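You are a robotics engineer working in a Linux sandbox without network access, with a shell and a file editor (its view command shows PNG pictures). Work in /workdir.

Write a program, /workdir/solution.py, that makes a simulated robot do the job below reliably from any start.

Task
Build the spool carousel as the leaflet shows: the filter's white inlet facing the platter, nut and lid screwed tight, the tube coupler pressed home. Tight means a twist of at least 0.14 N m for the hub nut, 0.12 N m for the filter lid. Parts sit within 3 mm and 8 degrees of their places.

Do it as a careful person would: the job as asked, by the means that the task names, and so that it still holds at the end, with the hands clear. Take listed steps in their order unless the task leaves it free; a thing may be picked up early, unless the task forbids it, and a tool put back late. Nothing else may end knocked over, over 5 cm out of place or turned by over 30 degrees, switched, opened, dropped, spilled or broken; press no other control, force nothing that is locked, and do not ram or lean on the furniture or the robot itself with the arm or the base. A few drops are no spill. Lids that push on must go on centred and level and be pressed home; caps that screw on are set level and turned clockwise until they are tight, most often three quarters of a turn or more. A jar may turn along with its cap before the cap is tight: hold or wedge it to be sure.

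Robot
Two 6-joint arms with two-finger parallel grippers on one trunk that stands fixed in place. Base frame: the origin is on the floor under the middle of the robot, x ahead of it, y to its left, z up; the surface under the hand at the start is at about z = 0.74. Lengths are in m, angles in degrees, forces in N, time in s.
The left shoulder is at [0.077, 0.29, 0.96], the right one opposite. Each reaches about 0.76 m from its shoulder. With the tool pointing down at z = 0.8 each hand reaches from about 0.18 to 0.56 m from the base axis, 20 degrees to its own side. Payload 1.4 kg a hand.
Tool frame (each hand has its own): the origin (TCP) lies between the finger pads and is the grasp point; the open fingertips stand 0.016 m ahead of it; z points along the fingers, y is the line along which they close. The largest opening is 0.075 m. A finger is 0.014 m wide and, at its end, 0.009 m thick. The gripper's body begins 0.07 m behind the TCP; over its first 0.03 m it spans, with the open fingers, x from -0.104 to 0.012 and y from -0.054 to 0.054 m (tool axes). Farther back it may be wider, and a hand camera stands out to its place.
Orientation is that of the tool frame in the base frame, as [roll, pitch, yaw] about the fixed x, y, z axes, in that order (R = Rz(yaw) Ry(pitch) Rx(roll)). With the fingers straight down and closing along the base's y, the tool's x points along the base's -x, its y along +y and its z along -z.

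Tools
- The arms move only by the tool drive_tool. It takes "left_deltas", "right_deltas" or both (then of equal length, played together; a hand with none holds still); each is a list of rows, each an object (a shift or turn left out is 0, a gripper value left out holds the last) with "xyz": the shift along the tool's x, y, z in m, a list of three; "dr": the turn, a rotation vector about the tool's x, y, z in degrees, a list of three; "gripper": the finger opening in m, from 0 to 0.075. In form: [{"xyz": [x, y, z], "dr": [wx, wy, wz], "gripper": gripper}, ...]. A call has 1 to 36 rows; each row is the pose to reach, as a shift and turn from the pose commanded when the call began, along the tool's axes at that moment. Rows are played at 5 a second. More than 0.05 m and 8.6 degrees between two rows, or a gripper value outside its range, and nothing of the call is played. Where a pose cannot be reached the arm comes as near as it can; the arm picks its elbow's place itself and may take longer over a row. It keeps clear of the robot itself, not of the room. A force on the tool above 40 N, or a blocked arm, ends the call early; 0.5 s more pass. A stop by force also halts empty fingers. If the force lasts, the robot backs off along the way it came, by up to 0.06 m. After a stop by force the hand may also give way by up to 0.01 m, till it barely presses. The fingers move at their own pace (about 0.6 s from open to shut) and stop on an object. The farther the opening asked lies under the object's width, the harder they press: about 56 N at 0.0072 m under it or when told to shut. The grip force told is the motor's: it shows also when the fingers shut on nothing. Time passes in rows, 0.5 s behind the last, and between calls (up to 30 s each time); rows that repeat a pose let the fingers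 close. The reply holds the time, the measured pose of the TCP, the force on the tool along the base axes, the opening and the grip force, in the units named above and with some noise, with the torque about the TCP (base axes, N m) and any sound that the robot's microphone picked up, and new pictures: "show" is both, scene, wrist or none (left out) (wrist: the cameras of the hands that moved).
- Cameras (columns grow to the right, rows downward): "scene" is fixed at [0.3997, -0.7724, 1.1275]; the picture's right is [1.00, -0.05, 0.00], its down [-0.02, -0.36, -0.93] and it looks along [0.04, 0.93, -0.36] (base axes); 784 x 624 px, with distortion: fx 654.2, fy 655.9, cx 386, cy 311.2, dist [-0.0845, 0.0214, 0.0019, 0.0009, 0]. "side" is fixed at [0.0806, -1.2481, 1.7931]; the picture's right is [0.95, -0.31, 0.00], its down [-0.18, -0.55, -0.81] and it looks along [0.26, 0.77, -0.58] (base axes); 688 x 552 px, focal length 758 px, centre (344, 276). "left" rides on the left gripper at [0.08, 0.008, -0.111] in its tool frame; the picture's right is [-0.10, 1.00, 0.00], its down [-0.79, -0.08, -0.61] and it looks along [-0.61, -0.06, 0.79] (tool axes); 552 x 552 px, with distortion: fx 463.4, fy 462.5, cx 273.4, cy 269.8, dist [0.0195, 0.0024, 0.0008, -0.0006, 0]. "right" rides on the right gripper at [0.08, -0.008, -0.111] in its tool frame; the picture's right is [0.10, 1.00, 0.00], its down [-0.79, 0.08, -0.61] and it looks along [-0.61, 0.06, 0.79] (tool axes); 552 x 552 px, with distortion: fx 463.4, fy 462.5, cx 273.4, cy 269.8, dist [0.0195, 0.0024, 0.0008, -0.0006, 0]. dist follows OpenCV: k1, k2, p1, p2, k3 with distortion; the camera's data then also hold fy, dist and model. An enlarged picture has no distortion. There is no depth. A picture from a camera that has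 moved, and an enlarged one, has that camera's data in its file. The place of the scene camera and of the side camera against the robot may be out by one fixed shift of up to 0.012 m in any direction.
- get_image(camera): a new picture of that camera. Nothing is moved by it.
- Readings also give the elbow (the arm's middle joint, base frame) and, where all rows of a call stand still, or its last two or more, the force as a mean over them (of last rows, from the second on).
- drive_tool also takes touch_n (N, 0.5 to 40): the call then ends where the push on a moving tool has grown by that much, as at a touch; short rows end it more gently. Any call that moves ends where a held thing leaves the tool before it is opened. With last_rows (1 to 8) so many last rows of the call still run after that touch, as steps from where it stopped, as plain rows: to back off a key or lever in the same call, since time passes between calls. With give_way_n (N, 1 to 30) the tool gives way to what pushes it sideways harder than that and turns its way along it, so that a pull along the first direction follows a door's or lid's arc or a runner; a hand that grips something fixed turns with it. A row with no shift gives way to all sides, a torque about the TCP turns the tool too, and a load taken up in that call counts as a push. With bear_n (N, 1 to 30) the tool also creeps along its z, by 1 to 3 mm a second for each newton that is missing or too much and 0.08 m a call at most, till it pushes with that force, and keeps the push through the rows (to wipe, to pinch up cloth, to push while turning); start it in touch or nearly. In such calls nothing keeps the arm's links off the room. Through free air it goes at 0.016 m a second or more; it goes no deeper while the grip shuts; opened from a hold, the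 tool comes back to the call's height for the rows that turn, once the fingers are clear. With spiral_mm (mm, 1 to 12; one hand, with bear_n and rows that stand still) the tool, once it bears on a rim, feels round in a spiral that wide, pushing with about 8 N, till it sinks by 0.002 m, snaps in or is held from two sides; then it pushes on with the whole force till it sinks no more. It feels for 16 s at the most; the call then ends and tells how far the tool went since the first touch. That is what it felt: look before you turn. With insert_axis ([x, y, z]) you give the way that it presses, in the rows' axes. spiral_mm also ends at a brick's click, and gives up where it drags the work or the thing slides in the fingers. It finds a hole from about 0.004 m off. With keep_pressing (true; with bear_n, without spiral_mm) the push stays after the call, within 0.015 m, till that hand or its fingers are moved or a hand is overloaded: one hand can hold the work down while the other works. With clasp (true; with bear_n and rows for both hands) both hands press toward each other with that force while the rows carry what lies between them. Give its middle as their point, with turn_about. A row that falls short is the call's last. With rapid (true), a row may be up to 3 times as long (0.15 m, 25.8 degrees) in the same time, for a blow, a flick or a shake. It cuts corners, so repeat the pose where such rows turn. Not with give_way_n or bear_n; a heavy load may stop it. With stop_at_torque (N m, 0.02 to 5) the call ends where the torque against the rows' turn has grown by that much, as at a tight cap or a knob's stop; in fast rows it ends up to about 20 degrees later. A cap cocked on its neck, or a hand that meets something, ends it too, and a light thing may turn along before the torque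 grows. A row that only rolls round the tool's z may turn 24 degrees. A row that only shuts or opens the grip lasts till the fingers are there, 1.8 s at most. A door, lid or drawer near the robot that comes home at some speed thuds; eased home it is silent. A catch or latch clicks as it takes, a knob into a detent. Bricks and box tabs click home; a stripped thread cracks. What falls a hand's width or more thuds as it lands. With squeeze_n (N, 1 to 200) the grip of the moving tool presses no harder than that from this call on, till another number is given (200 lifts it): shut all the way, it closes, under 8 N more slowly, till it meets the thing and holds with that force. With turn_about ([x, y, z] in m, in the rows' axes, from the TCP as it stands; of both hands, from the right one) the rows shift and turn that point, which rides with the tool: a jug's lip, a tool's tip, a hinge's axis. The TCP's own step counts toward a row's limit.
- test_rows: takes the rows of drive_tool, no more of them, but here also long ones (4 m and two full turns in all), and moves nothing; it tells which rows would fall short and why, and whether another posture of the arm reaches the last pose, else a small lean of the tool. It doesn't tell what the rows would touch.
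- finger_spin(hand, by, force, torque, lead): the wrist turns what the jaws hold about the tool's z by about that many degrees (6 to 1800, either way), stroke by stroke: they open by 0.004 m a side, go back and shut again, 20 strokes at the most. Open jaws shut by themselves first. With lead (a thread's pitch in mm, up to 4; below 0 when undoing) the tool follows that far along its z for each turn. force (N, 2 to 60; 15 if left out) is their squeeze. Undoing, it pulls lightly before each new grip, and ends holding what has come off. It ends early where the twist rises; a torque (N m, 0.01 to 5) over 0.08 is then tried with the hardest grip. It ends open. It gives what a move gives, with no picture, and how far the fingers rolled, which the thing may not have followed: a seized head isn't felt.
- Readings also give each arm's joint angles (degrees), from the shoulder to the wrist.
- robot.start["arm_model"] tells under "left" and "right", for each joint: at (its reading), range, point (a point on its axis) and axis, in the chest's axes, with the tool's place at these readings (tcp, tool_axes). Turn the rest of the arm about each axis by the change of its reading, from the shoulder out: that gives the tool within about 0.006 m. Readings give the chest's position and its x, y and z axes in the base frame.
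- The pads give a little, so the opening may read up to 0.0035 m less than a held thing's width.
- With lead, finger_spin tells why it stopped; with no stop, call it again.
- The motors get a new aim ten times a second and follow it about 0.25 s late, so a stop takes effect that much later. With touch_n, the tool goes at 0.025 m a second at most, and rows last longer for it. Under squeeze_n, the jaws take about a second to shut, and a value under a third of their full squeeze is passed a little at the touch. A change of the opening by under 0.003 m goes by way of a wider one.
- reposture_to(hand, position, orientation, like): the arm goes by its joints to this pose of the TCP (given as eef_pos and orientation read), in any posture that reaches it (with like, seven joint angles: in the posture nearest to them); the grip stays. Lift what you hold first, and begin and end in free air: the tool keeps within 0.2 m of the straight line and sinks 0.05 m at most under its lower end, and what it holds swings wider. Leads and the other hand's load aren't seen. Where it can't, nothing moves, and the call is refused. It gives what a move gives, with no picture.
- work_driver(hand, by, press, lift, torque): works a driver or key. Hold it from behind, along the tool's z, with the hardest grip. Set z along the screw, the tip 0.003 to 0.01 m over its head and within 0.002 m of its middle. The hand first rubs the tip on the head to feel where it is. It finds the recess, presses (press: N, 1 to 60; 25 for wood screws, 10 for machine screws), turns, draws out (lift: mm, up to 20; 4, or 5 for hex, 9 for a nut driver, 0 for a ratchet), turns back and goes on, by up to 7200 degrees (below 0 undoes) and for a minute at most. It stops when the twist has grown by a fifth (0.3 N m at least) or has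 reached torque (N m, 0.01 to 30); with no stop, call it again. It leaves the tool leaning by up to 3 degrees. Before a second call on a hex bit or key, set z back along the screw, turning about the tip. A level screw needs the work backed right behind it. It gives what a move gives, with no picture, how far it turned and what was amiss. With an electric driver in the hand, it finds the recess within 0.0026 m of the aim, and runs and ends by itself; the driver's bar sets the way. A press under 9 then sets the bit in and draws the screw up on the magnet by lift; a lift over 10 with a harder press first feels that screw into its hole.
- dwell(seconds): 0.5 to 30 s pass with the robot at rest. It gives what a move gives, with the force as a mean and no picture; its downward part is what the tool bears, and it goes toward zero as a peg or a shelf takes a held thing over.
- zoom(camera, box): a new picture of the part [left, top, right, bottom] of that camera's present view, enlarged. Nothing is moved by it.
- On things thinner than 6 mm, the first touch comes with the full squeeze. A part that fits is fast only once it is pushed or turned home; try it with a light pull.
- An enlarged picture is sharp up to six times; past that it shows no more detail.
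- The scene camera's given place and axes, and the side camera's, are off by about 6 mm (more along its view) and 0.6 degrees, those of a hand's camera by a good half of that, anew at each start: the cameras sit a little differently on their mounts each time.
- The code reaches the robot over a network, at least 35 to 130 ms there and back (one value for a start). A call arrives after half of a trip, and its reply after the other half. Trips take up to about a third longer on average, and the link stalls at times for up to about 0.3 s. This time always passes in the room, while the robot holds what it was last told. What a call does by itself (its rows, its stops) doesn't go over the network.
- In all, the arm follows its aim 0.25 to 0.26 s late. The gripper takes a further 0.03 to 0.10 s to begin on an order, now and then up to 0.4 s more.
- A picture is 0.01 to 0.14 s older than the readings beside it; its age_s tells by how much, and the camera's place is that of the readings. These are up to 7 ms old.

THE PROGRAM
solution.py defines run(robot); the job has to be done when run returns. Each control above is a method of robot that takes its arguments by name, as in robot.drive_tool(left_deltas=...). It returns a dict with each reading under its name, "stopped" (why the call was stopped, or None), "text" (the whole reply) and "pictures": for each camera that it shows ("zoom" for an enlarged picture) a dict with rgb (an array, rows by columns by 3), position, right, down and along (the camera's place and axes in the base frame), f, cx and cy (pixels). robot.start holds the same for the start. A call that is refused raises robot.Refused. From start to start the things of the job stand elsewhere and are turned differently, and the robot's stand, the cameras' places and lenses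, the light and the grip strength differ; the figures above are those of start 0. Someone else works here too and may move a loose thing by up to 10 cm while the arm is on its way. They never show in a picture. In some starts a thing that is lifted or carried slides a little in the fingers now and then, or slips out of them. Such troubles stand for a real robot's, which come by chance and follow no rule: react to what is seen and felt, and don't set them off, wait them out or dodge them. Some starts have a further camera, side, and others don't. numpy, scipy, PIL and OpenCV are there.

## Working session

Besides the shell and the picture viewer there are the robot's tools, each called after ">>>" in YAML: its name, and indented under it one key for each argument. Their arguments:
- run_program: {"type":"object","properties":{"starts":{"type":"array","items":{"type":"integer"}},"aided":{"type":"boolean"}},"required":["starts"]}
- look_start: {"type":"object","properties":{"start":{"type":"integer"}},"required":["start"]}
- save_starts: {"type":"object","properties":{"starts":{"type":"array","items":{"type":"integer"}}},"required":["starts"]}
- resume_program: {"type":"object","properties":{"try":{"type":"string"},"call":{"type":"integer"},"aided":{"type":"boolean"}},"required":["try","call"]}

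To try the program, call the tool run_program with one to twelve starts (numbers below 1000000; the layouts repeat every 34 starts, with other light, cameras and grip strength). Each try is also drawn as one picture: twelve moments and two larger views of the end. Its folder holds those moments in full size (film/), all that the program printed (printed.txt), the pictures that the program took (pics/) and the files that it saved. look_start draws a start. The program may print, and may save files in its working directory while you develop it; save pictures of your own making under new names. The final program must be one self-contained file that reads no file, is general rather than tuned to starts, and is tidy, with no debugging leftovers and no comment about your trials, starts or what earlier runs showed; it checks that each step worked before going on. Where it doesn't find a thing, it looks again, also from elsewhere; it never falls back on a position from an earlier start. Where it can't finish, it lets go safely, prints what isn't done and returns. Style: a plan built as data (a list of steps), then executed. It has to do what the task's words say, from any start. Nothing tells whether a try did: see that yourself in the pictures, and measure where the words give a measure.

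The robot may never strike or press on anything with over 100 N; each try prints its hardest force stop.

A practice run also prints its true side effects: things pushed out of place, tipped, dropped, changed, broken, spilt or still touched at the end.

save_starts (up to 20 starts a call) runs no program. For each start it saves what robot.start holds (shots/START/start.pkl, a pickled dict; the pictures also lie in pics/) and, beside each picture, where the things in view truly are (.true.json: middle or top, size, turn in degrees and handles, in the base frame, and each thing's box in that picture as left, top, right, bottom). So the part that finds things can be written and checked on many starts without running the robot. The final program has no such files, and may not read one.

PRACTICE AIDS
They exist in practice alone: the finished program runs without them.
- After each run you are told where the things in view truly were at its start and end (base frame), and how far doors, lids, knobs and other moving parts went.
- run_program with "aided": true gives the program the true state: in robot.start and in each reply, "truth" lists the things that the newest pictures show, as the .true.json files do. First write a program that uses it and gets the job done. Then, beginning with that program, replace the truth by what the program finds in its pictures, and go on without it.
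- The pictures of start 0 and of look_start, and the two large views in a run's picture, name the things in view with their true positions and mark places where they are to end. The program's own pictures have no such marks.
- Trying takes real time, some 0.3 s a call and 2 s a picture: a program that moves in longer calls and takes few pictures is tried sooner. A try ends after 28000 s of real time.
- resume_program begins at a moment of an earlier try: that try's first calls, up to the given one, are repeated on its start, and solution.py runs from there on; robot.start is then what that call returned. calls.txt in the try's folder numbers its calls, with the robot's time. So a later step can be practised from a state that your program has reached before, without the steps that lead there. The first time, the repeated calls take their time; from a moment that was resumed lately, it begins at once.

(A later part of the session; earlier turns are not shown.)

```bash
cd /workdir && cat src/i_bench.py src/f_calibration.py src/h_room.py
```

```text
# ---------------------------------------------------------------------------------------------
# The bench: the arms, and what they have seen
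# ---------------------------------------------------------------------------------------------

# Where the left hand goes to look over the table (x, y, z, yaw and pitch in degrees); the right one mirrors it.
SURVEY = [(0.22, 0.16, 0.95, 15, -20), (0.26, 0.08, 1.0, 30, 0), (0.26, 0.28, 1.0, 45, 0), (0.30, 0.28, 1.0, 75, 0),
          (0.50, 0.28, 0.95, 45, 10), (0.46, 0.28, 1.0, 15, 10), (0.46, 0.12, 0.95, -30, 10), (0.30, 0.16, 1.0, -60, 10)]
# Until it has been seen, the table is taken to be covered with things, and with taller ones at the back.
UNSEEN = [(0.45, 0, 0, 0.3, 0.6, 0, 0.84), (0.88, 0, 0, 0.3, 0.6, 0, 0.93), (0.93, 0, 0, 0.3, 0.6, 0, 1.01)]
NEAREST_WALL = 0.42
CLOSE_BY = [3 * MM, 3 * MM, 0.3 * MM, 0.3 * DEG, 0.3 * DEG, 10 * DEG]
ASKEW = [3 * MM, 3 * MM, 1.5 * MM, 10 * DEG, 10 * DEG, 10 * DEG]


class Bench:
    """Keeps the poses of the things that are known; `built` lists those that are in their places."""

    def __init__(self, robot, plan):
        self.arms = [Arm(robot, 'left', 1), Arm(robot, 'right', -1)]
        self.counts = Counter(['leaflet', 'tray'] + [step.kind for step in plan])
        self.things, self.built, self.mistakes = [], [], []
        self.clutter, self.wall, self.area = UNSEEN, np.inf, None
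        self.working = None

    def all(self, kind):
        return [t for t in self.things if t.kind == kind]

    def loose(self, kind):
        return [t for t in self.all(kind) if t not in self.built]

    @property
    def base(self):
        return self.built[0]

    def besides(self, *things):
        return [t for t in self.things if t not in things]

    # Getting about

    def nearest_first(self, point):
        return sorted(self.arms, key=lambda arm: np.linalg.norm(point - arm.chain.shoulder))

    def room(self, arm, *ignored):
        """What an arm must keep clear of."""
        side = arm.chain.side
        body = [(0.07, 0.3 * side, 0, 0, 0, 0.06, 1.1), (0.2, -0.33 * side, 0, 0.2, 0.08, 0, 1.4)]
        boxes = [box for t in self.besides(*ignored) if t.kind != 'leaflet'
                 for box in footprints(t.shape, t.pose) if box[-1] > TABLE + 7.5 * MM]
        leaflet = next((t.pose for t in self.all('leaflet')), None)
        return Room(boxes + body + reckoned_shelf(arm) + self.clutter, leaflet, self.wall)

    def go(self, arm, T, grip=None, load=None, show=True):
        """Takes an arm to a pose, with the other one out of its way."""
        if self.working is not arm:
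            if self.working:
                self.park(self.working)
            arm.anchor()
        self.working = arm
        spheres = hull(max(arm.width, grip or 0))
        room = self.room(arm)
        if load:
            spheres, room = np.vstack([spheres, load.spheres]), self.room(arm, load.part)
        arm.follow(route(arm, T, room, spheres, 0.03 if load else 0.045), hold=2, grip=grip, show=show)

    def park(self, arm):
        self.go(arm, tool_pose([0.27, 0.33 * arm.chain.side, 1.05], 0, 14 * DEG), show=False)
        self.working = None

    def tour(self, arm, poses):
        """Pictures from those of some poses that an arm gets to."""
        views = []
        for T in poses:
            with suppress(Trouble):
                self.go(arm, T, WIDE_OPEN)
                views.append(arm.look())
        return views

    def survey(self, arm, variant=0):
        """Pictures of an arm's half of the table; each variant looks from somewhat different places."""
        side, shift = arm.chain.side, (-1) ** variant * min(variant, 1) * np.array([0.02, 0.04, 0, 12, 0])
        return self.tour(arm, [tool_pose([x, y * side, z], yaw * side * DEG, pitch * DEG)
                               for x, y, z, yaw, pitch in SURVEY + shift])

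    def circle(self, arm, point, count, distances=(0.22, 0.28, 0.35)):
        """Poses, as different as may be, from which an arm sees a point."""
        poses = viewpoints(arm, point, self.room(arm), distances)
        angles = arm.true.inverse(poses)
        easy = (angles[:, 1] > -15 * DEG) & (abs(angles[:, 5]) < 85 * DEG)
        poses, angles = poses[easy], angles[easy] * [2, 1.5, 1.5, 1.5, 2.5, 0.7]
        chosen = [np.linalg.norm(angles - angles.mean(0), axis=1).argmin()] if len(poses) else []
        while 0 < len(chosen) < count:
            chosen.append(np.linalg.norm(angles[:, None] - angles[chosen], axis=2).min(1).argmax())
        return poses[chosen[:1] + sorted(chosen[1:], key=lambda i: angles[i, 5])]

    def looks(self, arm, point, count, distances, load=None):
        """Pictures of a point, for as long as they are asked for: from where the hand is, then from round about."""
        if arm is self.working:
            yield arm.look()
        for T in self.circle(arm, point, count, distances):
            self.go(arm, T, load=load)
            yield arm.look()

    # Getting to know the table

    def prepare(self):
        """Looks the table over, calibrates both arms on the base and finds the parts."""
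        for arm in self.arms:
            self.park(arm)
        self.wall, pictures, base = NEAREST_WALL, {arm: [] for arm in self.arms}, None
        for variant in range(3):
            for arm in self.arms:
                views = self.survey(arm, variant)
                balance_white(arm, views)
                find_blur(arm, views)
                log(arm.name, 'blur', arm.blur)  #DEV
                find_mount(arm, views)
                pictures[arm] += [view.source for view in views]
            fits = [fit for arm in self.arms for source in pictures[arm] if (fit := find_base(arm.view(*source)))]
            if fits:
                base = max(fits, key=lambda fit: (fit.share - 0.45) * fit.seen).pose
                break
        if base is None:
            raise Trouble('the base is not to be seen')
        self.things = [Thing('base', self.calibrate_both(on_table(base)))]
        self.built = self.things[:]
        log('shelf', [np.array(reckoned_shelf(arm))[:, [3, 6]].T / MM for arm in self.arms])  #DEV
        views = [arm.view(*source) for arm in self.arms for source in pictures[arm]]
        self.take_stock(views)
        for variant in (1, 2):
            if self.missing():
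                views += [view for arm in self.arms[::-1] for view in self.survey(arm, variant)]
                self.take_stock(views[-2 * len(SURVEY):])
        if not self.all('leaflet'):
            raise Trouble('the leaflet is not to be seen')
        places = np.array([t.middle[:2] for t in self.things if t.kind != 'leaflet'])
        beyond = (0.45, places[:, 1].min() - 0.4, 0, 0.4, 0.3, 0, TABLE + 0.085)
        self.wall, self.clutter, self.area = find_wall(views), find_clutter(views, self.things) + [beyond], ConvexHull(places)

    def calibrate_both(self, base):
        """Calibrates the arms in turn, till it is clear that the base has stayed where it was. Gives its pose."""
        bases, seen = {}, {}
        for arm in self.arms[::-1] * 3:
            base, seen[arm] = self.calibrate_on(arm, base)
            stayed = any(apart(base, T) < (0.008 if other is arm else 0.028) for other, T in bases.items())
            log('  agree', [step_text(base, T) for T in bases.values()])  #DEV
            bases[arm] = base
            if stayed:
                one, other = bases.values()
                base = nudged(one, difference(other, one) / 2)
                log('  reconciled', apply(base, [0.034, 0, 0]) / MM, heading(base) / DEG, [calibrate(a, seen[a], base, f)[1].mean().round(2) for a in self.arms for f in (1, 1e-5)])  #DEV
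                for each in self.arms:
                    calibrate(each, seen[each], base, 1e-5)
                return base
        raise Trouble('the arms do not agree on where the base is')

    def calibrate_on(self, arm, base):
        """Calibrates an arm on pictures of the base from all sides. Gives the base's pose and the sightings."""
        for least, distances in ((0.74, (0.22, 0.28, 0.35)), (0.66, (0.25, 0.32)), (0.58, (0.24, 0.3, 0.38))):
            seen, misses = [], np.array([])
            for T in self.circle(arm, apply(base, [0.025, 0, 0]), 8, distances):
                for view in self.tour(arm, [T]):
                    fit = fit_base(view, [raised(base, z) @ spin(turn * DEG)
                                          for z in (0, 0.02, -0.02) for turn in (0, -6, 6, -12, 12)])
                    fit = fit if fit and fit.share > least else find_base(view)
                    if fit and fit.share > least:
                        seen.append((view, fit))
                        base, misses = calibrate(arm, seen, on_table(seen[0][1].pose), 1)
            log(arm.name, 'calibration', misses.round(1), np.array([f.share for _, f in seen]))  #DEV
            if (misses < 3).sum() >= max(5, len(misses) - 2):
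                return base, seen
            base = on_table(seen[-1][1].pose) if seen else base
            arm.adjust(arm.USUAL)
        raise Trouble(f'the {arm.name} arm could not be calibrated')

    def missing(self):
        return [kind for kind in KINDS if len(self.all(kind)) < self.counts[kind]]

    def take_stock(self, views):
        """Searches pictures for whatever is missing. Mere glints, and places that have misled before, need a better score."""
        for kind in self.missing():
            for score, T in search(views, kind, self.things):
                thing = Thing(kind, T)
                doubts = (kind == 'ball') + sum(k == kind and np.linalg.norm(thing.middle - p) < 0.012 for k, p in self.mistakes)
                credible = doubts < 2 and score > 0.25 + 0.15 * doubts
                if credible and kind in self.missing() and not taken(thing.middle, self.all(kind)):
                    if kind == 'post' and thing.upright and self.all('tray'):
                        thing.pose = raised(T, floor_under(thing.middle, self.things) - T[2, 3])
                    if kind in ('post', 'tray'):
                        thing.pose = refine(views, thing, self.things)
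                    self.things.append(thing)
                    log('found', kind, round(score, 2), thing.pose[:3, 3] / MM, 'lying' * int(T[2, 2] < 0.9))  #DEV

    def lose(self, part):
        """Forgets a part that is not where it was thought to be, and looks for it, unless it cannot have come off."""
        if part.wound < 200 and not part.fast:
            self.things.remove(part)
            self.mistakes.append((part.kind, part.middle))
            self.recover(part.kind, np.r_[part.middle[:2], TABLE])

    def recover(self, kind, point):
        """Looks for a part that has gone from a point: first round there, then all over the table."""
        arms, known = self.nearest_first(point), len(self.all(kind))
        self.take_stock(self.tour(arms[0], self.circle(arms[0], point, 3, (0.25, 0.3))))
        for variant, arm in product(range(3), arms):
            if len(self.all(kind)) == known:
                self.take_stock(self.survey(arm, variant))
        if len(self.all(kind)) == known:
            self.mistakes.clear()

    # Keeping track

    def shift(self, thing, T):
        """Takes a new pose for a thing; what is built moves with the base, and the balls with their cage."""
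        for part in self.besides(thing):
            if (part in self.built or part.wound > 0) and (thing is self.base or (thing.kind, part.kind) == ('cage', 'ball')):
                part.pose = T @ inv(thing.pose) @ part.pose
        thing.pose = T

    def track(self, view, thing, reach=0.014):
        """Brings a thing's pose up to date from a picture. Tells whether it was found near where it should be."""
        others = self.besides(thing)
        if thing.kind == 'ball':
            near = [(score, T) for score, T in glints(view, others) if apart(T, thing.pose) < reach]
            score, T = max(near, key=lambda pair: pair[0], default=(0.0, None))
        else:
            score, T = best_guess(view, thing.kind, [thing.pose], others, reach)
        if score > 0.4:
            self.shift(thing, T)
        return score > 0.4

    def track_around(self, view, part):
        """Brings up to date a part and its neighbours, if they show well in a picture and are not too tall or long to judge."""
        for thing in self.besides(*self.built):
            near = np.linalg.norm(thing.middle - part.middle) < 0.1 + thing.shape.radius
            compact = thing.kind not in ('leaflet', 'tray', 'post')
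            if near and compact and view.shows(apply(thing.pose, thing.shape.dots)).mean() > 0.7:
                if not self.track(view, thing) and thing is part:
                    self.track(view, thing, 0.03)

    def measure(self, arm, thing, guesses=None, spread=CLOSE_BY, reach=0.006, view=None, least=0.2):
        """Fits a thing to an enlarged picture. Gives the fit, or None if its edges and colours match less than `least`."""
        view = view or arm.zoom(thing.middle, thing.shape.size + reach + 0.002)
        shape, guesses = thing.shape, guesses or [thing.pose]
        ignored = self.all('tray') if thing.kind == 'post' else []
        others = in_the_way(view, shape, thing.pose, self.besides(thing, *ignored))
        if thing.kind == 'post' and guesses[0][2, 2] > 0.9 and guesses[0][2, 3] > TABLE + 3 * MM:
            shape = POST_IN_HOLDER
        view.confine(shape)
        tried = [pair for T in guesses for turn in shape.turns for pair in slides(view, shape, T @ spin(turn), reach, others, 4)]
        fit = best_fit(view, shape, tried, spread, others)
        if fit.share < 0.88 and shape.height > 4 * shape.radius:
            ahead = unit((thing.middle - view.eye) * [1, 1, 0])
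            fit = fit_rod(view, shape, fit.pose, np.outer(np.linspace(-1, 1, 11), ahead * max(reach, 0.006)), spread, others, 0)
        if thing.kind == 'housing' and fit.share > 0.4 and thing not in self.built:
            fit = best_turn(view, fit, spread, others)
        colours = likeness(view, thing.kind, fit.pose, others)
        show(view, f'{thing.kind} {fit.share:.2f} {colours:.2f}', [(shape, fit.pose, others)])  #DEV
        log('  measure', thing.kind, f'{fit.share:.2f} {colours:.2f} {fit.seen:.0f}', step_text(fit.pose, thing.pose))  #DEV
        return fit if fit.share > 0.3 and colours > 0.5 and fit.share * colours > least and fit.seen > 10 else None

    def locate(self, arm, part, reach):
        """Measures where a loose part is, and in which of its ways it lies. If it isn't there, it is looked for."""
        view, rests = arm.zoom(part.middle, part.shape.size + reach + 0.002), KINDS[part.kind].rests
        best = self.measure(arm, part, reach=reach, view=view)
        for rest in rests if len(rests) > 1 and (best is None or best.share < 0.85) else ():
            margin = 0.25 if part.kind == 'post' and (rest[2, 2] > 0.9) != part.upright else 0.06
            for score, T in sightings(view, part.kind, rest, self.besides(part)):
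                likely = score > 0.2 and not taken(T[:3, 3], self.besides(part))
                fit = likely and self.measure(arm, part, look_alikes(part.shape, T), reach=0.003, view=view)
                if fit and fit.share > (best.share + margin if best else 0.5):
                    best = fit
        if part.kind not in ('ball', 'post') and (best is None or best.share < 0.7):
            guesses = leaning(view, part, floor_under(part.middle, self.besides(part)))
            fit = self.measure(arm, part, guesses, ASKEW, 0.004, view)
            best = fit if fit and fit.share > 0.85 else best
        if best is None:
            self.lose(part)
            raise Trouble(f'the {part.kind} was not where it had been seen')
        part.pose = best.pose

    def scrutinize(self, part):
        """Takes a close look at a loose part."""
        dots, others = apply(part.pose, part.shape.dots), models(t for t in self.things if t.top > part.top)
        for arm in self.nearest_first(part.middle):
            poses = sorted(self.circle(arm, part.middle, 8, (0.18, 0.22, 0.28)),
                           key=lambda T: round(hidden(dots, (T @ arm.camera)[:3, 3], others).mean(), 1))
            for view in self.tour(arm, poses[:1]):
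                self.track_around(view, part)
                return self.locate(arm, part, 0.01)
        self.lose(part)
        raise Trouble(f'the {part.kind} cannot be seen from close by')


# ---------------------------------------------------------------------------------------------
# Calibration
# ---------------------------------------------------------------------------------------------

def balance_white(arm, views):
    """Takes the bulk of the pictures, which show mostly the table, for the grey of level GREY."""
    pixels = np.vstack([v.rgb[:v.size[1] // 2:8, ::8].reshape(-1, 3) for v in views]).astype(float)
    pixels = pixels[(pixels.min(1) > 0.6 * np.median(pixels)) & (pixels.max(1) < 250)]
    level = pixels.mean(1, keepdims=True)
    arm.white = np.median(pixels / level, 0) * np.median(level) / GREY


def find_blur(arm, views):
    """Finds how blurred the camera is, from how much flatter the strongest edges get when they are blurred further."""
    little, much, ratios = 0.6, 2.0, []
    for view in views:
        grey = view.rgb.mean(2, np.float32)
        steep, flat = (np.hypot(*np.gradient(cv2.GaussianBlur(grey, (0, 0), sigma))) for sigma in (little, much))
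        crest = (flat > np.percentile(flat, 97)) & (steep > 0.93 * cv2.dilate(steep, np.ones((3, 3))))
        ratios.append(steep[crest] / flat[crest])
    ratio = np.median(np.concatenate(ratios)) ** 2
    arm.blur = np.sqrt(np.clip((much ** 2 - ratio * little ** 2) / (ratio - 1), 0, 2.5))


def find_mount(arm, views):
    """Finds how the camera sits on the hand from the outline of the fingers in its pictures."""
    hand = Hand(np.mean([v.source[3] for v in views]))
    frames = [View(v.source[0], arm.told_camera, blur=arm.blur) for v in views]
    hand.radius, best = 0.02, None
    for frame in frames:
        for depth in (-0.008, -0.004, 0, 0.004, 0.008):
            guess = slide(frame, hand, pose(p=arm.told_camera[:3, 2] * depth), 0.012)[0]
            fit = fit_edges([frame], hand, guess, [0.01] * 3 + [0.4 * DEG] * 3, start=2.5 * MM)
            if best is None or fit.share > best.share:
                best = fit
        if best.share > 0.85:
            break
    fit = fit_edges(frames, hand, best.pose, [0.01] * 3 + [0.3 * DEG] * 3, 1.5 * MM, prior=np.eye(4))
    if fit.share < 0.5:
        raise Trouble(f'the {arm.name} camera does not show the fingers clearly')
    arm.mount = inv(fit.pose)


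def lever(arm):
    """Turns a step about one point into the step of a point that lies at `arm` from it."""
    return np.block([[np.eye(3), np.cross(np.eye(3), arm).T], [np.zeros((3, 3)), np.eye(3)]])


def calibrate(arm, sightings, base, freedom):
    """Fits an arm's errors to (view, fit) sightings of the base; `freedom`, up to 1, is how far it may lie from `base`.

    Gives the base's pose and by how many standard deviations each sighting misses it.
    """
    noise = np.diag([(0.3 * MM) ** 2] * 3 + [(0.08 * DEG) ** 2] * 3)
    facts = [(*view.source[1:3], inv(view.tool) @ fit.pose, np.linalg.inv(np.linalg.inv(fit.info + np.eye(6)) + noise))
             for view, fit in sightings]
    scales, x = np.r_[arm.SPREAD.ravel(), np.array([0.1, 0.1, 1e-5, 1e-5, 1e-5, 0.3]) * freedom], np.zeros(36)
    for tolerance in (1e3, 1e3, 30, 10, 5, 3, 3, 3):
        info, pull, misses = np.eye(36), -x, []
        arm.adjust(arm.USUAL + (x * scales)[:30].reshape(5, 6))
        found = nudged(base, (x * scales)[30:])
        for q, slack, seen, weight in facts:
            angles = q + arm.deviation(q, slack)
            tool = arm.true.forward(angles)
            miss, point = difference(found, tool @ seen), (tool @ seen)[:3, 3]
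            joints = arm.true.jacobian(angles, point)
            J = np.hstack([joints, joints * arm.chain.gravity(q), -joints * slack, lever(point - arm.chain.shoulder),
                           lever(point - tool[:3, 3]) @ np.kron(np.eye(2), tool[:3, :3]), -np.eye(6)]) * scales
            misses.append(np.sqrt(miss @ weight @ miss / 6))
            weighted = J.T @ weight / (1 + (misses[-1] / tolerance) ** 2) ** 2
            info, pull = info + weighted @ J, pull + weighted @ miss
        x = x + np.linalg.solve(info, pull)
    return found, np.array(misses)


# ---------------------------------------------------------------------------------------------
# Keeping clear of things
# ---------------------------------------------------------------------------------------------

def hull(opening):
    """Spheres (x, y, z, radius) that cover the hand and its camera, in the tool's frame."""
    half = opening / 2 / MM
    finger = [(x, y, z, 1) for x in (-6, 0, 6) for y in (1, 8) for z in (15, 7)]
    finger += [(x, 4.5, z, 5) for z, far in ((4, -14), (-4, -21), (-12, -28)) for x in np.arange(2, far, -7.0)]
    finger += [(x, y, z, 8) for z, far, ys in ((-24, -38, (7,)), (-36, -52, (8, 12)), (-48, -74, (8, 17)), (-58, -96, (8, 23)))
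               for x in np.arange(0, far, -12.0) for y in ys]
    spheres = [(x, side * (half + y), z, r) for x, y, z, r in finger for side in (-1, 1)]
    spheres += [(x, y, -76, 15) for x in np.linspace(-92, 0, 5) for y in np.linspace(-42, 42, 5)]
    spheres += [(-48, 0, z, 42) for z in (-115, -160, -205, -245)] + [(x, 0, -130, 14) for x in (10, 30, 50)]
    return np.array(spheres + [(88, 0, -125, 28)]) * MM


def footprints(shape, T):
    """Upright, rounded boxes (x, y, angle, half length, half width, rounding, top) around a shape's solids."""
    boxes = []
    for solid in shape.solids:
        frame = T @ solid.frame
        corners = apply(frame, solid.corners())
        if isinstance(solid, Turned) and abs(frame[2, 2]) > 0.97:
            boxes.append((*corners[:, :2].mean(0), 0, 0, 0, solid.radius, corners[:, 2].max()))
        else:
            centre, size, angle = cv2.minAreaRect(corners[:, :2].astype(np.float32))
            boxes.append((*centre, angle * DEG, size[0] / 2, size[1] / 2, 0, corners[:, 2].max()))
    return boxes


class Room:
    """What stands on and around the table: boxes that reach down to it, the leaning leaflet and the wall."""

    def __init__(self, boxes=(), leaflet=None, wall=np.inf):
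        self.boxes, self.leaflet, self.wall = np.array(list(boxes) + footprints(SHELF, np.eye(4))), leaflet, wall

    def distance(self, points):
        """How far points are from the nearest obstacle; distances over 0.1 may come out too large."""
        x, y, z = np.moveaxis(points, -1, 0)
        gaps = self.wall - y
        if self.leaflet is not None:
            sheet = SHAPES['leaflet'].solids[0]
            up, along, ahead = np.moveaxis(apply(inv(self.leaflet @ sheet.frame), points), -1, 0)
            low, high = sheet.points.min(0), sheet.points.max(0)
            gaps = np.minimum(gaps, np.maximum.reduce([ahead, up - high[0], along - high[1], low[1] - along]))
        low, high = np.array([x.min(), y.min(), z.min()]) - 0.1, np.array([x.max(), y.max()]) + 0.1
        for cx, cy, angle, length, width, rounding, top in self.boxes.astype(points.dtype):
            reach = np.hypot(length, width) + rounding
            if top > low[2] and low[0] - reach < cx < high[0] + reach and low[1] - reach < cy < high[1] + reach:
                c, s = np.cos(angle), np.sin(angle)
                u, v = abs(c * (x - cx) + s * (y - cy)) - length, abs(c * (y - cy) - s * (x - cx)) - width
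                aside = np.hypot(np.maximum(u, 0), np.maximum(v, 0)) + np.minimum(np.maximum(u, v), 0) - rounding
                above = z - top
                gap = np.hypot(np.maximum(aside, 0), np.maximum(above, 0)) + np.minimum(np.maximum(aside, above), 0)
                gaps = np.minimum(gaps, gap)
        return gaps

    def gaps(self, poses, spheres):
        """The distance from any obstacle of spheres that ride with each of some poses. Small ones may graze the table."""
        poses = np.asarray(poses, np.float32).reshape(-1, 4, 4)
        points = spheres[:, :3].astype(np.float32) @ poses[:, :3, :3].transpose(0, 2, 1) + poses[:, None, :3, 3]
        table = points[..., 2] - TABLE + np.where(spheres[:, 3] > 6 * MM, 0, 6 * MM)
        return np.minimum(self.distance(points), table) - spheres[:, 3]

    def clearance(self, poses, spheres):
        return self.gaps(poses, spheres).min(1)


def bearing_of(arm, point):
    """The direction in which a point lies from an arm's shoulder."""
    return bearing(point - arm.chain.shoulder)


def reckoned_shelf(arm):
    """Boxes for the berth that the robot gives its own shelf; it goes by where the motors say that the hand is."""
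    (front, _, top), boxes = SHELF.corners.max(0), []
    for y in np.arange(-0.3, 0.45, 0.1) * arm.chain.side:
        T = tool_pose([0.25, y, 0.82], bearing_of(arm, np.array([0.25, y, 0])), 15 * DEG)
        with suppress(Trouble):
            dx, _, dz = (T - arm.chain.forward(arm.motors(T)))[:3] @ [0, 0, -0.08, 1] + 8 * MM
            boxes.append((0, y, 0, front + dx, 0.05, 0, top + dz))
    return boxes


def above(arm, T, height):
    """A pose raised by `height` and, where the arm is too short for that, drawn in towards it."""
    inward = -polar(1.0, bearing_of(arm, T[:3, 3]), 0.0)
    poses = np.array([shifted(T, UP * height + inward * d) for d in np.arange(0, 0.1, 0.001)])
    room = arm.room(poses)
    good = room > min(2 * DEG, arm.room(T))
    return poses[good.argmax() if good.any() else room.argmax()]


def sweep(arm, start, end, step):
    """Poses along the straight line between two postures in joint space."""
    a, b = arm.true.inverse(start), arm.true.inverse(end)
    poses = [arm.true.forward(a + (b - a) * t) for t in np.linspace(0, 1, 7)]
    moves = np.array([difference(p, q) for p, q in zip(poses[1:], poses)])
    rows = 6 * max(np.linalg.norm(moves[:, :3], axis=1).max() / step, np.linalg.norm(moves[:, 3:], axis=1).max() / (8.8 * DEG))
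    return [arm.true.forward(a + (b - a) * t) for t in eased(rows)]


def route(arm, end, room, spheres, step=0.045):
    """A way to a pose: up as far as needed, across, and down."""
    start, best = arm.goal, None
    wanted = min(0.022, room.clearance([start, end], spheres).min() + 0.015)
    for level in min(start[2, 3], end[2, 3]) + np.arange(0, 0.26, 0.02):
        up, down = (max(level - T[2, 3], 0) for T in (start, end))
        ends = np.array([above(arm, start, up), above(arm, end, down)])
        if arm.room(ends).min() < 0:
            continue
        across = sweep(arm, *ends, 0.015)
        gap = room.clearance(across, spheres).min()
        if best is None or gap > best[0] + MM:
            best = gap, up, down, ends
        if gap >= wanted:
            break
    if best is None or best[0] < 2 * MM:
        raise Trouble(f'no clear way for the {arm.name} arm')
    _, up, down, ends = best
    rise = [above(arm, start, up * t) for t in eased(up / 0.035)] if up else []
    sink = [above(arm, end, down * (1 - t)) for t in eased(down / 0.03)] if down else []
    return rise + sweep(arm, *ends, step) + sink


def behind_shelf(arm, poses, point):
    """From which of some tool poses the robot's shelf hides a point from the camera."""
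    return SHELF.solids[0].blocks((poses @ arm.camera)[:, :3, 3], point)


def viewpoints(arm, point, room, distances):
    """Tool poses from which the camera sees a point well clear of the fingers."""
    poses = [tool_pose((0, 0, 0), bearing_of(arm, point) + turn * DEG, pitch * DEG)
             for turn, pitch in product(range(-90, 91, 15), range(-25, 45, 5))]
    sight = unit(np.array([0, -0.19, 1]))
    poses = np.array([shifted(T, point - apply(T @ arm.camera, sight * d)) for T in poses for d in distances])
    poses = poses[arm.room(poses) > 4 * DEG]
    if len(poses):
        poses = poses[(room.clearance(poses, hull(WIDE_OPEN)) > 0.02) & ~behind_shelf(arm, poses, point - [0.02, 0, 0])]
    return poses
```

```bash
cd /workdir && cat src/e_arm.py && sed -n 1,80p dev/pv.py && ls shots | tr '\n' ' ' && ls runs/036_start34 && head -c 1500 runs/036_start34/calls.txt
```

```text
# ---------------------------------------------------------------------------------------------
# The hand and the arm
# ---------------------------------------------------------------------------------------------

WIDE_OPEN = 0.075
FINGERTIPS = np.array([[0.006, 0, 0.016], [-0.006, 0, 0.016]])
SHELF = Shape([block('dark', (-100, 161), (-445, 445), (810, 863))])


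class Hand:
    """The gripper at some opening: the outline of its fingers, and what it hides from its camera."""

    OUTLINES = ([(6.04, 2.62, 16), (6.12, 7.34, -11.05), (6.33, 20.92, -44)],
                [(5.5, 0, 16), (-4.86, 0, 16), (-17.55, 0.05, 2.18), (-47.5, 2.08, -31)])
    PIECES = ([(x, y, z) for xs, ys, z in (((-5.5, 6.5), (-0.5, 3.6), 17), ((-31, 6.7), (-0.5, 8.2), -11))
               for x in xs for y in ys],
              [(x, y, z) for xs, ys, z in (((-31, 6.7), (-0.5, 8.2), -10), ((-100, 7), (2, 31), -62))
               for x in xs for y in ys])
    BODY = block('dark', (-110, 13), (-80, 80), (-120, -56))
    middle = np.zeros(3)

    def __init__(self, opening):
        self.half = opening / 2 / MM
        fingers = [Convex('dark', finger) for piece in self.PIECES for finger in self.pair(piece)]
        self.blocks = Shape([self.BODY] + fingers).blocks

    def pair(self, points):
        return [(np.array(points) + [0, self.half, 0]) * [1, side, 1] for side in (-1, 1)]

    def edges(self, eye):
        lines = [(a * MM, b * MM) for o in self.OUTLINES for line in self.pair(o) for a, b in zip(line, line[1:])]
        points = np.vstack([a + np.outer(np.linspace(0.15, 0.85, 12), b - a) for a, b in lines])
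        return points, np.repeat([unit(b - a) for a, b in lines], 12, 0), np.ones(len(points))


class Friction:
    """Learns how far each joint trails its command: a bias and a dead band, both growing with the load."""

    SCATTER = np.diag([(0.5 * MM) ** 2] * 3 + [(0.17 * DEG) ** 2] * 3)
    DRIFT = np.diag(np.r_[[0.003, 0.01, 0.01, 0.005, 0.003, 0.003], np.zeros(18)] * DEG) ** 2

    def __init__(self):
        self.values = DEG * np.ravel([[0, 0, -0.1, 0.03, 0, 0], [0] * 6,
                                      [0.26, 0.3, 0.3, 0.36, 0.38, 0.33], [0, 0.05, 0.06, 0.1, 0.1, 0]])
        self.doubt = np.diag(DEG * np.ravel([[0.03, 0.15, 0.2, 0.1, 0.03, 0.03], [0, 0.02, 0.02, 0.15, 0.15, 0],
                                             [0.07] * 6, [0, 0.015, 0.02, 0.05, 0.05, 0]])) ** 2

    @staticmethod
    def terms(way, load):
        return np.hstack([np.diag(term) for term in (np.ones(6), load, way, way * abs(load))])

    def lead(self, way, load):
        """What must be added to the commands of joints that go `way` (1 or -1) or are to stand (0)."""
        return self.terms(way, load) @ self.values

    def learn(self, way, load, trail, jacobian):
        moved, terms, spread = way != 0, self.terms(way, load), np.linalg.pinv(jacobian)
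        noise = (spread @ self.SCATTER @ spread.T + np.eye(6) * (0.07 * DEG) ** 2)[np.ix_(moved, moved)]
        terms, miss = terms[moved], (trail - terms @ self.values)[moved]
        doubt = self.doubt + self.DRIFT
        surprise = miss @ np.linalg.solve(terms @ doubt @ terms.T + noise, miss)
        gain = doubt @ terms.T @ np.linalg.inv(terms @ doubt @ terms.T + noise * max(surprise / 12, 1))
        self.values, self.doubt = self.values + gain @ miss, doubt - gain @ terms @ doubt


class Arm:
    """One arm. The poses it takes and gives are true ones; its calibration relates them to the motors'."""

    STIFFNESS = np.array([80.0, 80.0, 80.0, 10.0, 10.0, 10.0])
    NEGLIGIBLE = np.array([0.05, 0.03, 0.03, 0.06, 0.12, 0.3]) * DEG
    # Rows: joint offsets, flex per N m of weight, play, the shoulder's step and the hand's step.
    UNITS = np.array([[DEG] * 6] * 3 + [[MM] * 3 + [DEG] * 3] * 2)
    USUAL = UNITS * [[0] * 6, [0, 0.04, 0.06, 0.45, 0.35, 0], [0.13, 0, 0, 0.02, 0.05, 0.05], [0] * 6, [0] * 6]
    SPREAD = UNITS * [[2.5] * 6, [0.001, 0.04, 0.06, 0.15, 0.15, 0.001], [0.05, 0.02, 0.03, 0.02, 0.03, 0.03],
                      [10, 10, 5, 1, 1, 0.001], [1, 1, 1.5, 0.15, 0.15, 0.1]]

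    def __init__(self, robot, name, side):
        self.robot, self.name, self.chain = robot, name, Chain(side)
        self.mount, self.white, self.blur = np.eye(4), np.ones(3), 0.0
        self.friction, self.slack = Friction(), np.zeros(6)
        self.q = None
        self.take(robot.start)
        self.adjust(self.USUAL)
        self.aim = self.chain.forward(self.q)
        self.lens = View(robot.start['pictures'][name])
        self.told_camera = inv(self.aim) @ self.lens.told

    # Readings and calibration

    def take(self, reply):
        self.reply = reply
        turn = Rotation.from_euler('xyz', self.reading('orientation'), degrees=True).as_matrix()
        q = self.chain.inverse(pose(turn, self.reading('eef_pos')))
        if np.isnan(q).any():
            q = self.reading('joint angles')[[0, 1, 3, 4, 5, 6]] * DEG
        if self.q is not None:
            self.slack = np.clip(self.slack + (q - self.q) / (0.15 * DEG), -1, 1)
        self.q = q
        self.width = float(self.reading('grip_width'))

    def reading(self, name):
        return np.array(self.reply[f'{self.name}_{name}'], float)

    def adjust(self, errors):
        self.errors = errors  #DEV
        self.offsets, self.flex, self.play = errors[:3]
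        self.true = Chain(self.chain.side, *errors[3:])
        self.goal = self.pose

    def deviation(self, q, slack):
        return self.offsets + self.flex * self.chain.gravity(q) - self.play * slack

    @property
    def pose(self):
        return self.true.forward(self.q + self.deviation(self.q, self.slack))

    @property
    def camera(self):
        """The camera's pose in the tool's frame."""
        return self.mount @ self.told_camera

    def motors(self, T):
        """The motor angles that put the tool at a true pose, with the play in the middle."""
        q = self.true.inverse(T)
        if np.isnan(q).any():
            raise Trouble(f'the {self.name} arm cannot reach that far')
        return q - self.deviation(q - self.offsets, 0)

    def room(self, T):
        q = self.true.inverse(T)
        return np.minimum(Chain.room(q), Chain.room(q - self.offsets))

    # Pictures

    def view(self, picture, q, slack, opening):
        tool = self.true.forward(q + self.deviation(q, slack))
        view = View(picture, blockers=[(Hand(opening), tool), (SHELF, np.eye(4))], white=self.white, blur=self.blur)
        view.place = tool @ self.mount @ inv(self.chain.forward(q)) @ view.told
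        view.tool, view.source = tool, (picture, q, slack, opening)
        return view

    def look(self):
        """A fresh picture from the hand's camera."""
        reply = self.reply
        if self.name not in reply.get('pictures', {}):
            reply = self.robot.get_image(camera=self.name)
        self.reply = dict(self.reply, pictures={})
        return self.view(reply['pictures'][self.name], self.q, self.slack, self.width)

    def zoom(self, point, radius):
        """An enlarged picture of what lies within `radius` of a point."""
        self.lens.place = self.pose @ self.camera
        size = self.lens.size
        half = int(np.clip(radius / self.lens.pixel_size(point), size.min() / 8, size.min() / 2 - 1))
        u, v = np.clip(self.lens.project(point), half, size - half).astype(int).tolist()
        reply = self.robot.zoom(camera=self.name, box=[u - half, v - half, u + half, v + half])
        return self.view(reply['pictures']['zoom'], self.q, self.slack, self.width)

    # Motion

    def drive(self, qs, grip=None, show=False, grip_row=0, **options):
        """Commands motor angles, one set a row. Long steps are divided, and rows are rounded as the robot rounds them."""
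        aims, last = [], self.aim
        for q in qs:
            step = difference(self.chain.forward(q), last)
            count = int(max(np.linalg.norm(step[:3]) / 0.048, np.linalg.norm(step[3:]) / (8.3 * DEG))) + 1
            aims += [nudged(last, step * (k + 1) / count) for k in range(count)]
            last = aims[-1]
        for first in range(0, len(aims), 36):
            batch = aims[first:first + 36]
            deltas = [inv(self.aim) @ aim for aim in batch]
            rows = [{'xyz': d[:3, 3].round(4).tolist(), 'dr': (rotvec(d) / DEG).round(2).tolist()} for d in deltas]
            if grip is not None:
                rows[-grip_row]['gripper'] = float(np.clip(grip, 0, WIDE_OPEN))
            if show and first + 36 >= len(aims):
                options['show'] = 'wrist'
            self.take(self.robot.drive_tool(**{self.name + '_deltas': rows}, **options))
            self.aim = self.aim @ pose(rot(np.multiply(rows[-1]['dr'], DEG)), rows[-1]['xyz'])
            why = self.reply['stopped'] or next((v for k, v in self.reply.items() if 'out of reach' in k), None)
            if why:
                self.anchor()
                raise Trouble(f'the {self.name} arm was stopped: {why}')

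    @property
    def command(self):
        return self.chain.inverse(self.aim)

    def anchor(self):
        """Sets the commanded pose outright, to where the arm is."""
        T = self.chain.forward(self.q)
        angles = Rotation.from_matrix(T[:3, :3]).as_euler('xyz', degrees=True)
        with suppress(self.robot.Refused):
            self.take(self.robot.reposture_to(hand=self.name, position=T[:3, 3].tolist(), orientation=angles.tolist()))
        self.aim, self.goal = T, self.pose

    def pushing(self, q, wrench):
        """What must be added to the motors' commands for the tool to exert a wrench."""
        return self.chain.jacobian(q, self.chain.forward(q)[:3, 3]).T @ wrench / self.STIFFNESS

    def follow(self, path, hold=0, grip=None, show=False, free=True, wrench=None, **options):
        """Moves through true poses, one a row. In free air it learns how far each joint trails."""
        way, travel, edge, rows = np.zeros(6), np.zeros(6), self.q - self.play * self.slack, []
        for T in path:
            q = self.motors(T)
            change = np.where(abs(q - edge) > self.NEGLIGIBLE, q - edge, 0)
            travel = np.where(change * travel < 0, 0, travel) + change
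            way, edge = np.sign(travel), edge + change
            rest = np.where(way == 0, self.q, edge + self.play * way)
            push = 0 if wrench is None else self.pushing(q, wrench)
            rows.append(rest + self.friction.lead(way, self.chain.gravity(q)) + push)
        self.goal = path[-1]
        self.drive(rows + rows[-1:] * hold, grip, show, **options)
        if free and hold:
            way, jacobian = way * (abs(travel) > 0.35 * DEG), self.chain.jacobian(q, self.aim[:3, 3])
            self.friction.learn(way, self.chain.gravity(q), rows[-1] - self.q, jacobian)

    def glide(self, T, step=0.03, **options):
        """Moves straight to a pose, at most `step` a row, easing in and out."""
        self.follow(straight(self.goal, T, step), **options)

    def error(self, T, point=(0, 0, 0)):
        """How far a point that rides with the tool is from where it would be with the tool at T."""
        return apply(self.pose, point) - apply(T, point)

    def descend(self, T, tolerance, point):
        """Comes down on a pose; if it misses, it draws back a little and comes down again."""
        self.glide(T, 0.01, hold=1, free=False)
        back, bias = 0.003 * UP - 0.005 * T[:3, 2], np.zeros(3)
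        for _ in range(4):
            if np.linalg.norm(self.error(T, point) * [1, 1, 0.5]) > tolerance:
                self.follow([shifted(T, back * t - bias) for t in (1, 1, 0.4, 0)], hold=1, free=False)
                bias = np.clip(bias + 0.5 * self.error(T, point), -2 * MM, 2 * MM)

    def grip(self, opening, **options):
        """Eases the joints, so that the tool stays where it is, and then moves the fingers."""
        self.follow([self.pose], hold=1, grip=opening, free=False, grip_row=1, **options)


def eased(length):
    """Fractions of a way that is `length` rows long at full speed."""
    count = int(np.ceil(length * 1.3 + 0.5 * (length > 0.6))) or 1
    t = np.arange(1, count + 1) / count
    return 0.4 * t + 0.6 * t * t * (3 - 2 * t)


def straight(start, end, step):
    change = difference(end, start)
    length = max(np.linalg.norm(change[:3]) / step, np.linalg.norm(change[3:]) / (8 * DEG))
    return [nudged(start, change * t) for t in eased(length)]
"""views from the pics/ folder of a final-build try"""
from lib import *
class Stub:
    def __init__(s,start): s.start=pickle.load(open(f'/workdir/shots/{start}/start.pkl','rb'))
def sources(run,arm):
    out=[];last=arm.q;slack=np.zeros(6)
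    for f in sorted(glob.glob(f'/workdir/runs/{run}/pics/*_{arm.name}.png'))[1:]:
        p=json.load(open(f[:-3]+'json'));p['rgb']=cv2.imread(f)[:,:,::-1].copy()
        q=arm.chain.inverse(View(p).told@inv(arm.told_camera));slack=np.clip(slack+(q-last)/(.15*DEG),-1,1);last=q
        out.append((p,q,slack,.075))
    return out
0 1 10 11 12 13 14 15 16 17 18 19 2 20 21 22 23 24 25 26 27 28 29 3 30 31 32 33 35 4 5 6 62 67 7 8 9 calls.txt
film
film.png
pics
printed.txt
solution.py
1 0.9 s reposture_to
2 3.5 s drive_tool
3 4.2 s reposture_to
4 6.6 s drive_tool
5 7.4 s reposture_to
6 9.7 s drive_tool
7 11.7 s drive_tool
8 14.4 s drive_tool
9 16.4 s drive_tool
10 18.9 s drive_tool
11 20.9 s drive_tool
12 23.5 s drive_tool
13 25.7 s drive_tool
14 29.1 s drive_tool
15 29.9 s reposture_to
16 32.3 s drive_tool
17 34.3 s drive_tool
18 36.9 s drive_tool
19 38.9 s drive_tool
20 41.3 s drive_tool
21 43.3 s drive_tool
22 46.0 s drive_tool
23 48.2 s drive_tool
24 58.8 s drive_tool
25 62.2 s drive_tool
26 64.5 s drive_tool
27 66.9 s drive_tool
28 71.8 s drive_tool
29 76.0 s drive_tool
30 78.5 s drive_tool
31 80.7 s drive_tool
32 85.5 s drive_tool
33 86.2 s reposture_to
34 89.2 s drive_tool
35 92.7 s drive_tool
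36 95.2 s drive_tool
37 97.5 s drive_tool
38 101.8 s drive_tool
39 104.9 s drive_tool
40 108.9 s drive_tool
41 112.2 s drive_tool
42 136.6 s drive_tool
43 136.9 s zoom
44 139.4 s drive_tool
45 140.8 s drive_tool
46 140.8 s zoom
47 143.2 s drive_tool
48 144.8 s drive_tool
49 146.6 s drive_tool
50 150.6 s drive_tool
51 150.6 s zoom
52 152.4 s drive_tool
53 152.5 s get_image
54 152.5 s zoom
55 157.2 s drive_tool
56 160.2 s drive_tool
57 161.3 s drive_tool
58 163.9 s drive_tool
59 164.1 s zoom
60 172.1 s drive_tool
61 172.5 s zoom
62 175.9 s drive_tool
63 177.2 s drive_tool
64 177.3 s zoom
65 179.3 s drive_tool
66 180.8 s drive_tool
67 182.6 s drive_tool
68 184.3 s drive_tool
69 187.2 s drive_tool
70 187.3 s zoom
71 187.7 s zoom
72 191.1 s drive_tool
73 191.1 s ge
```

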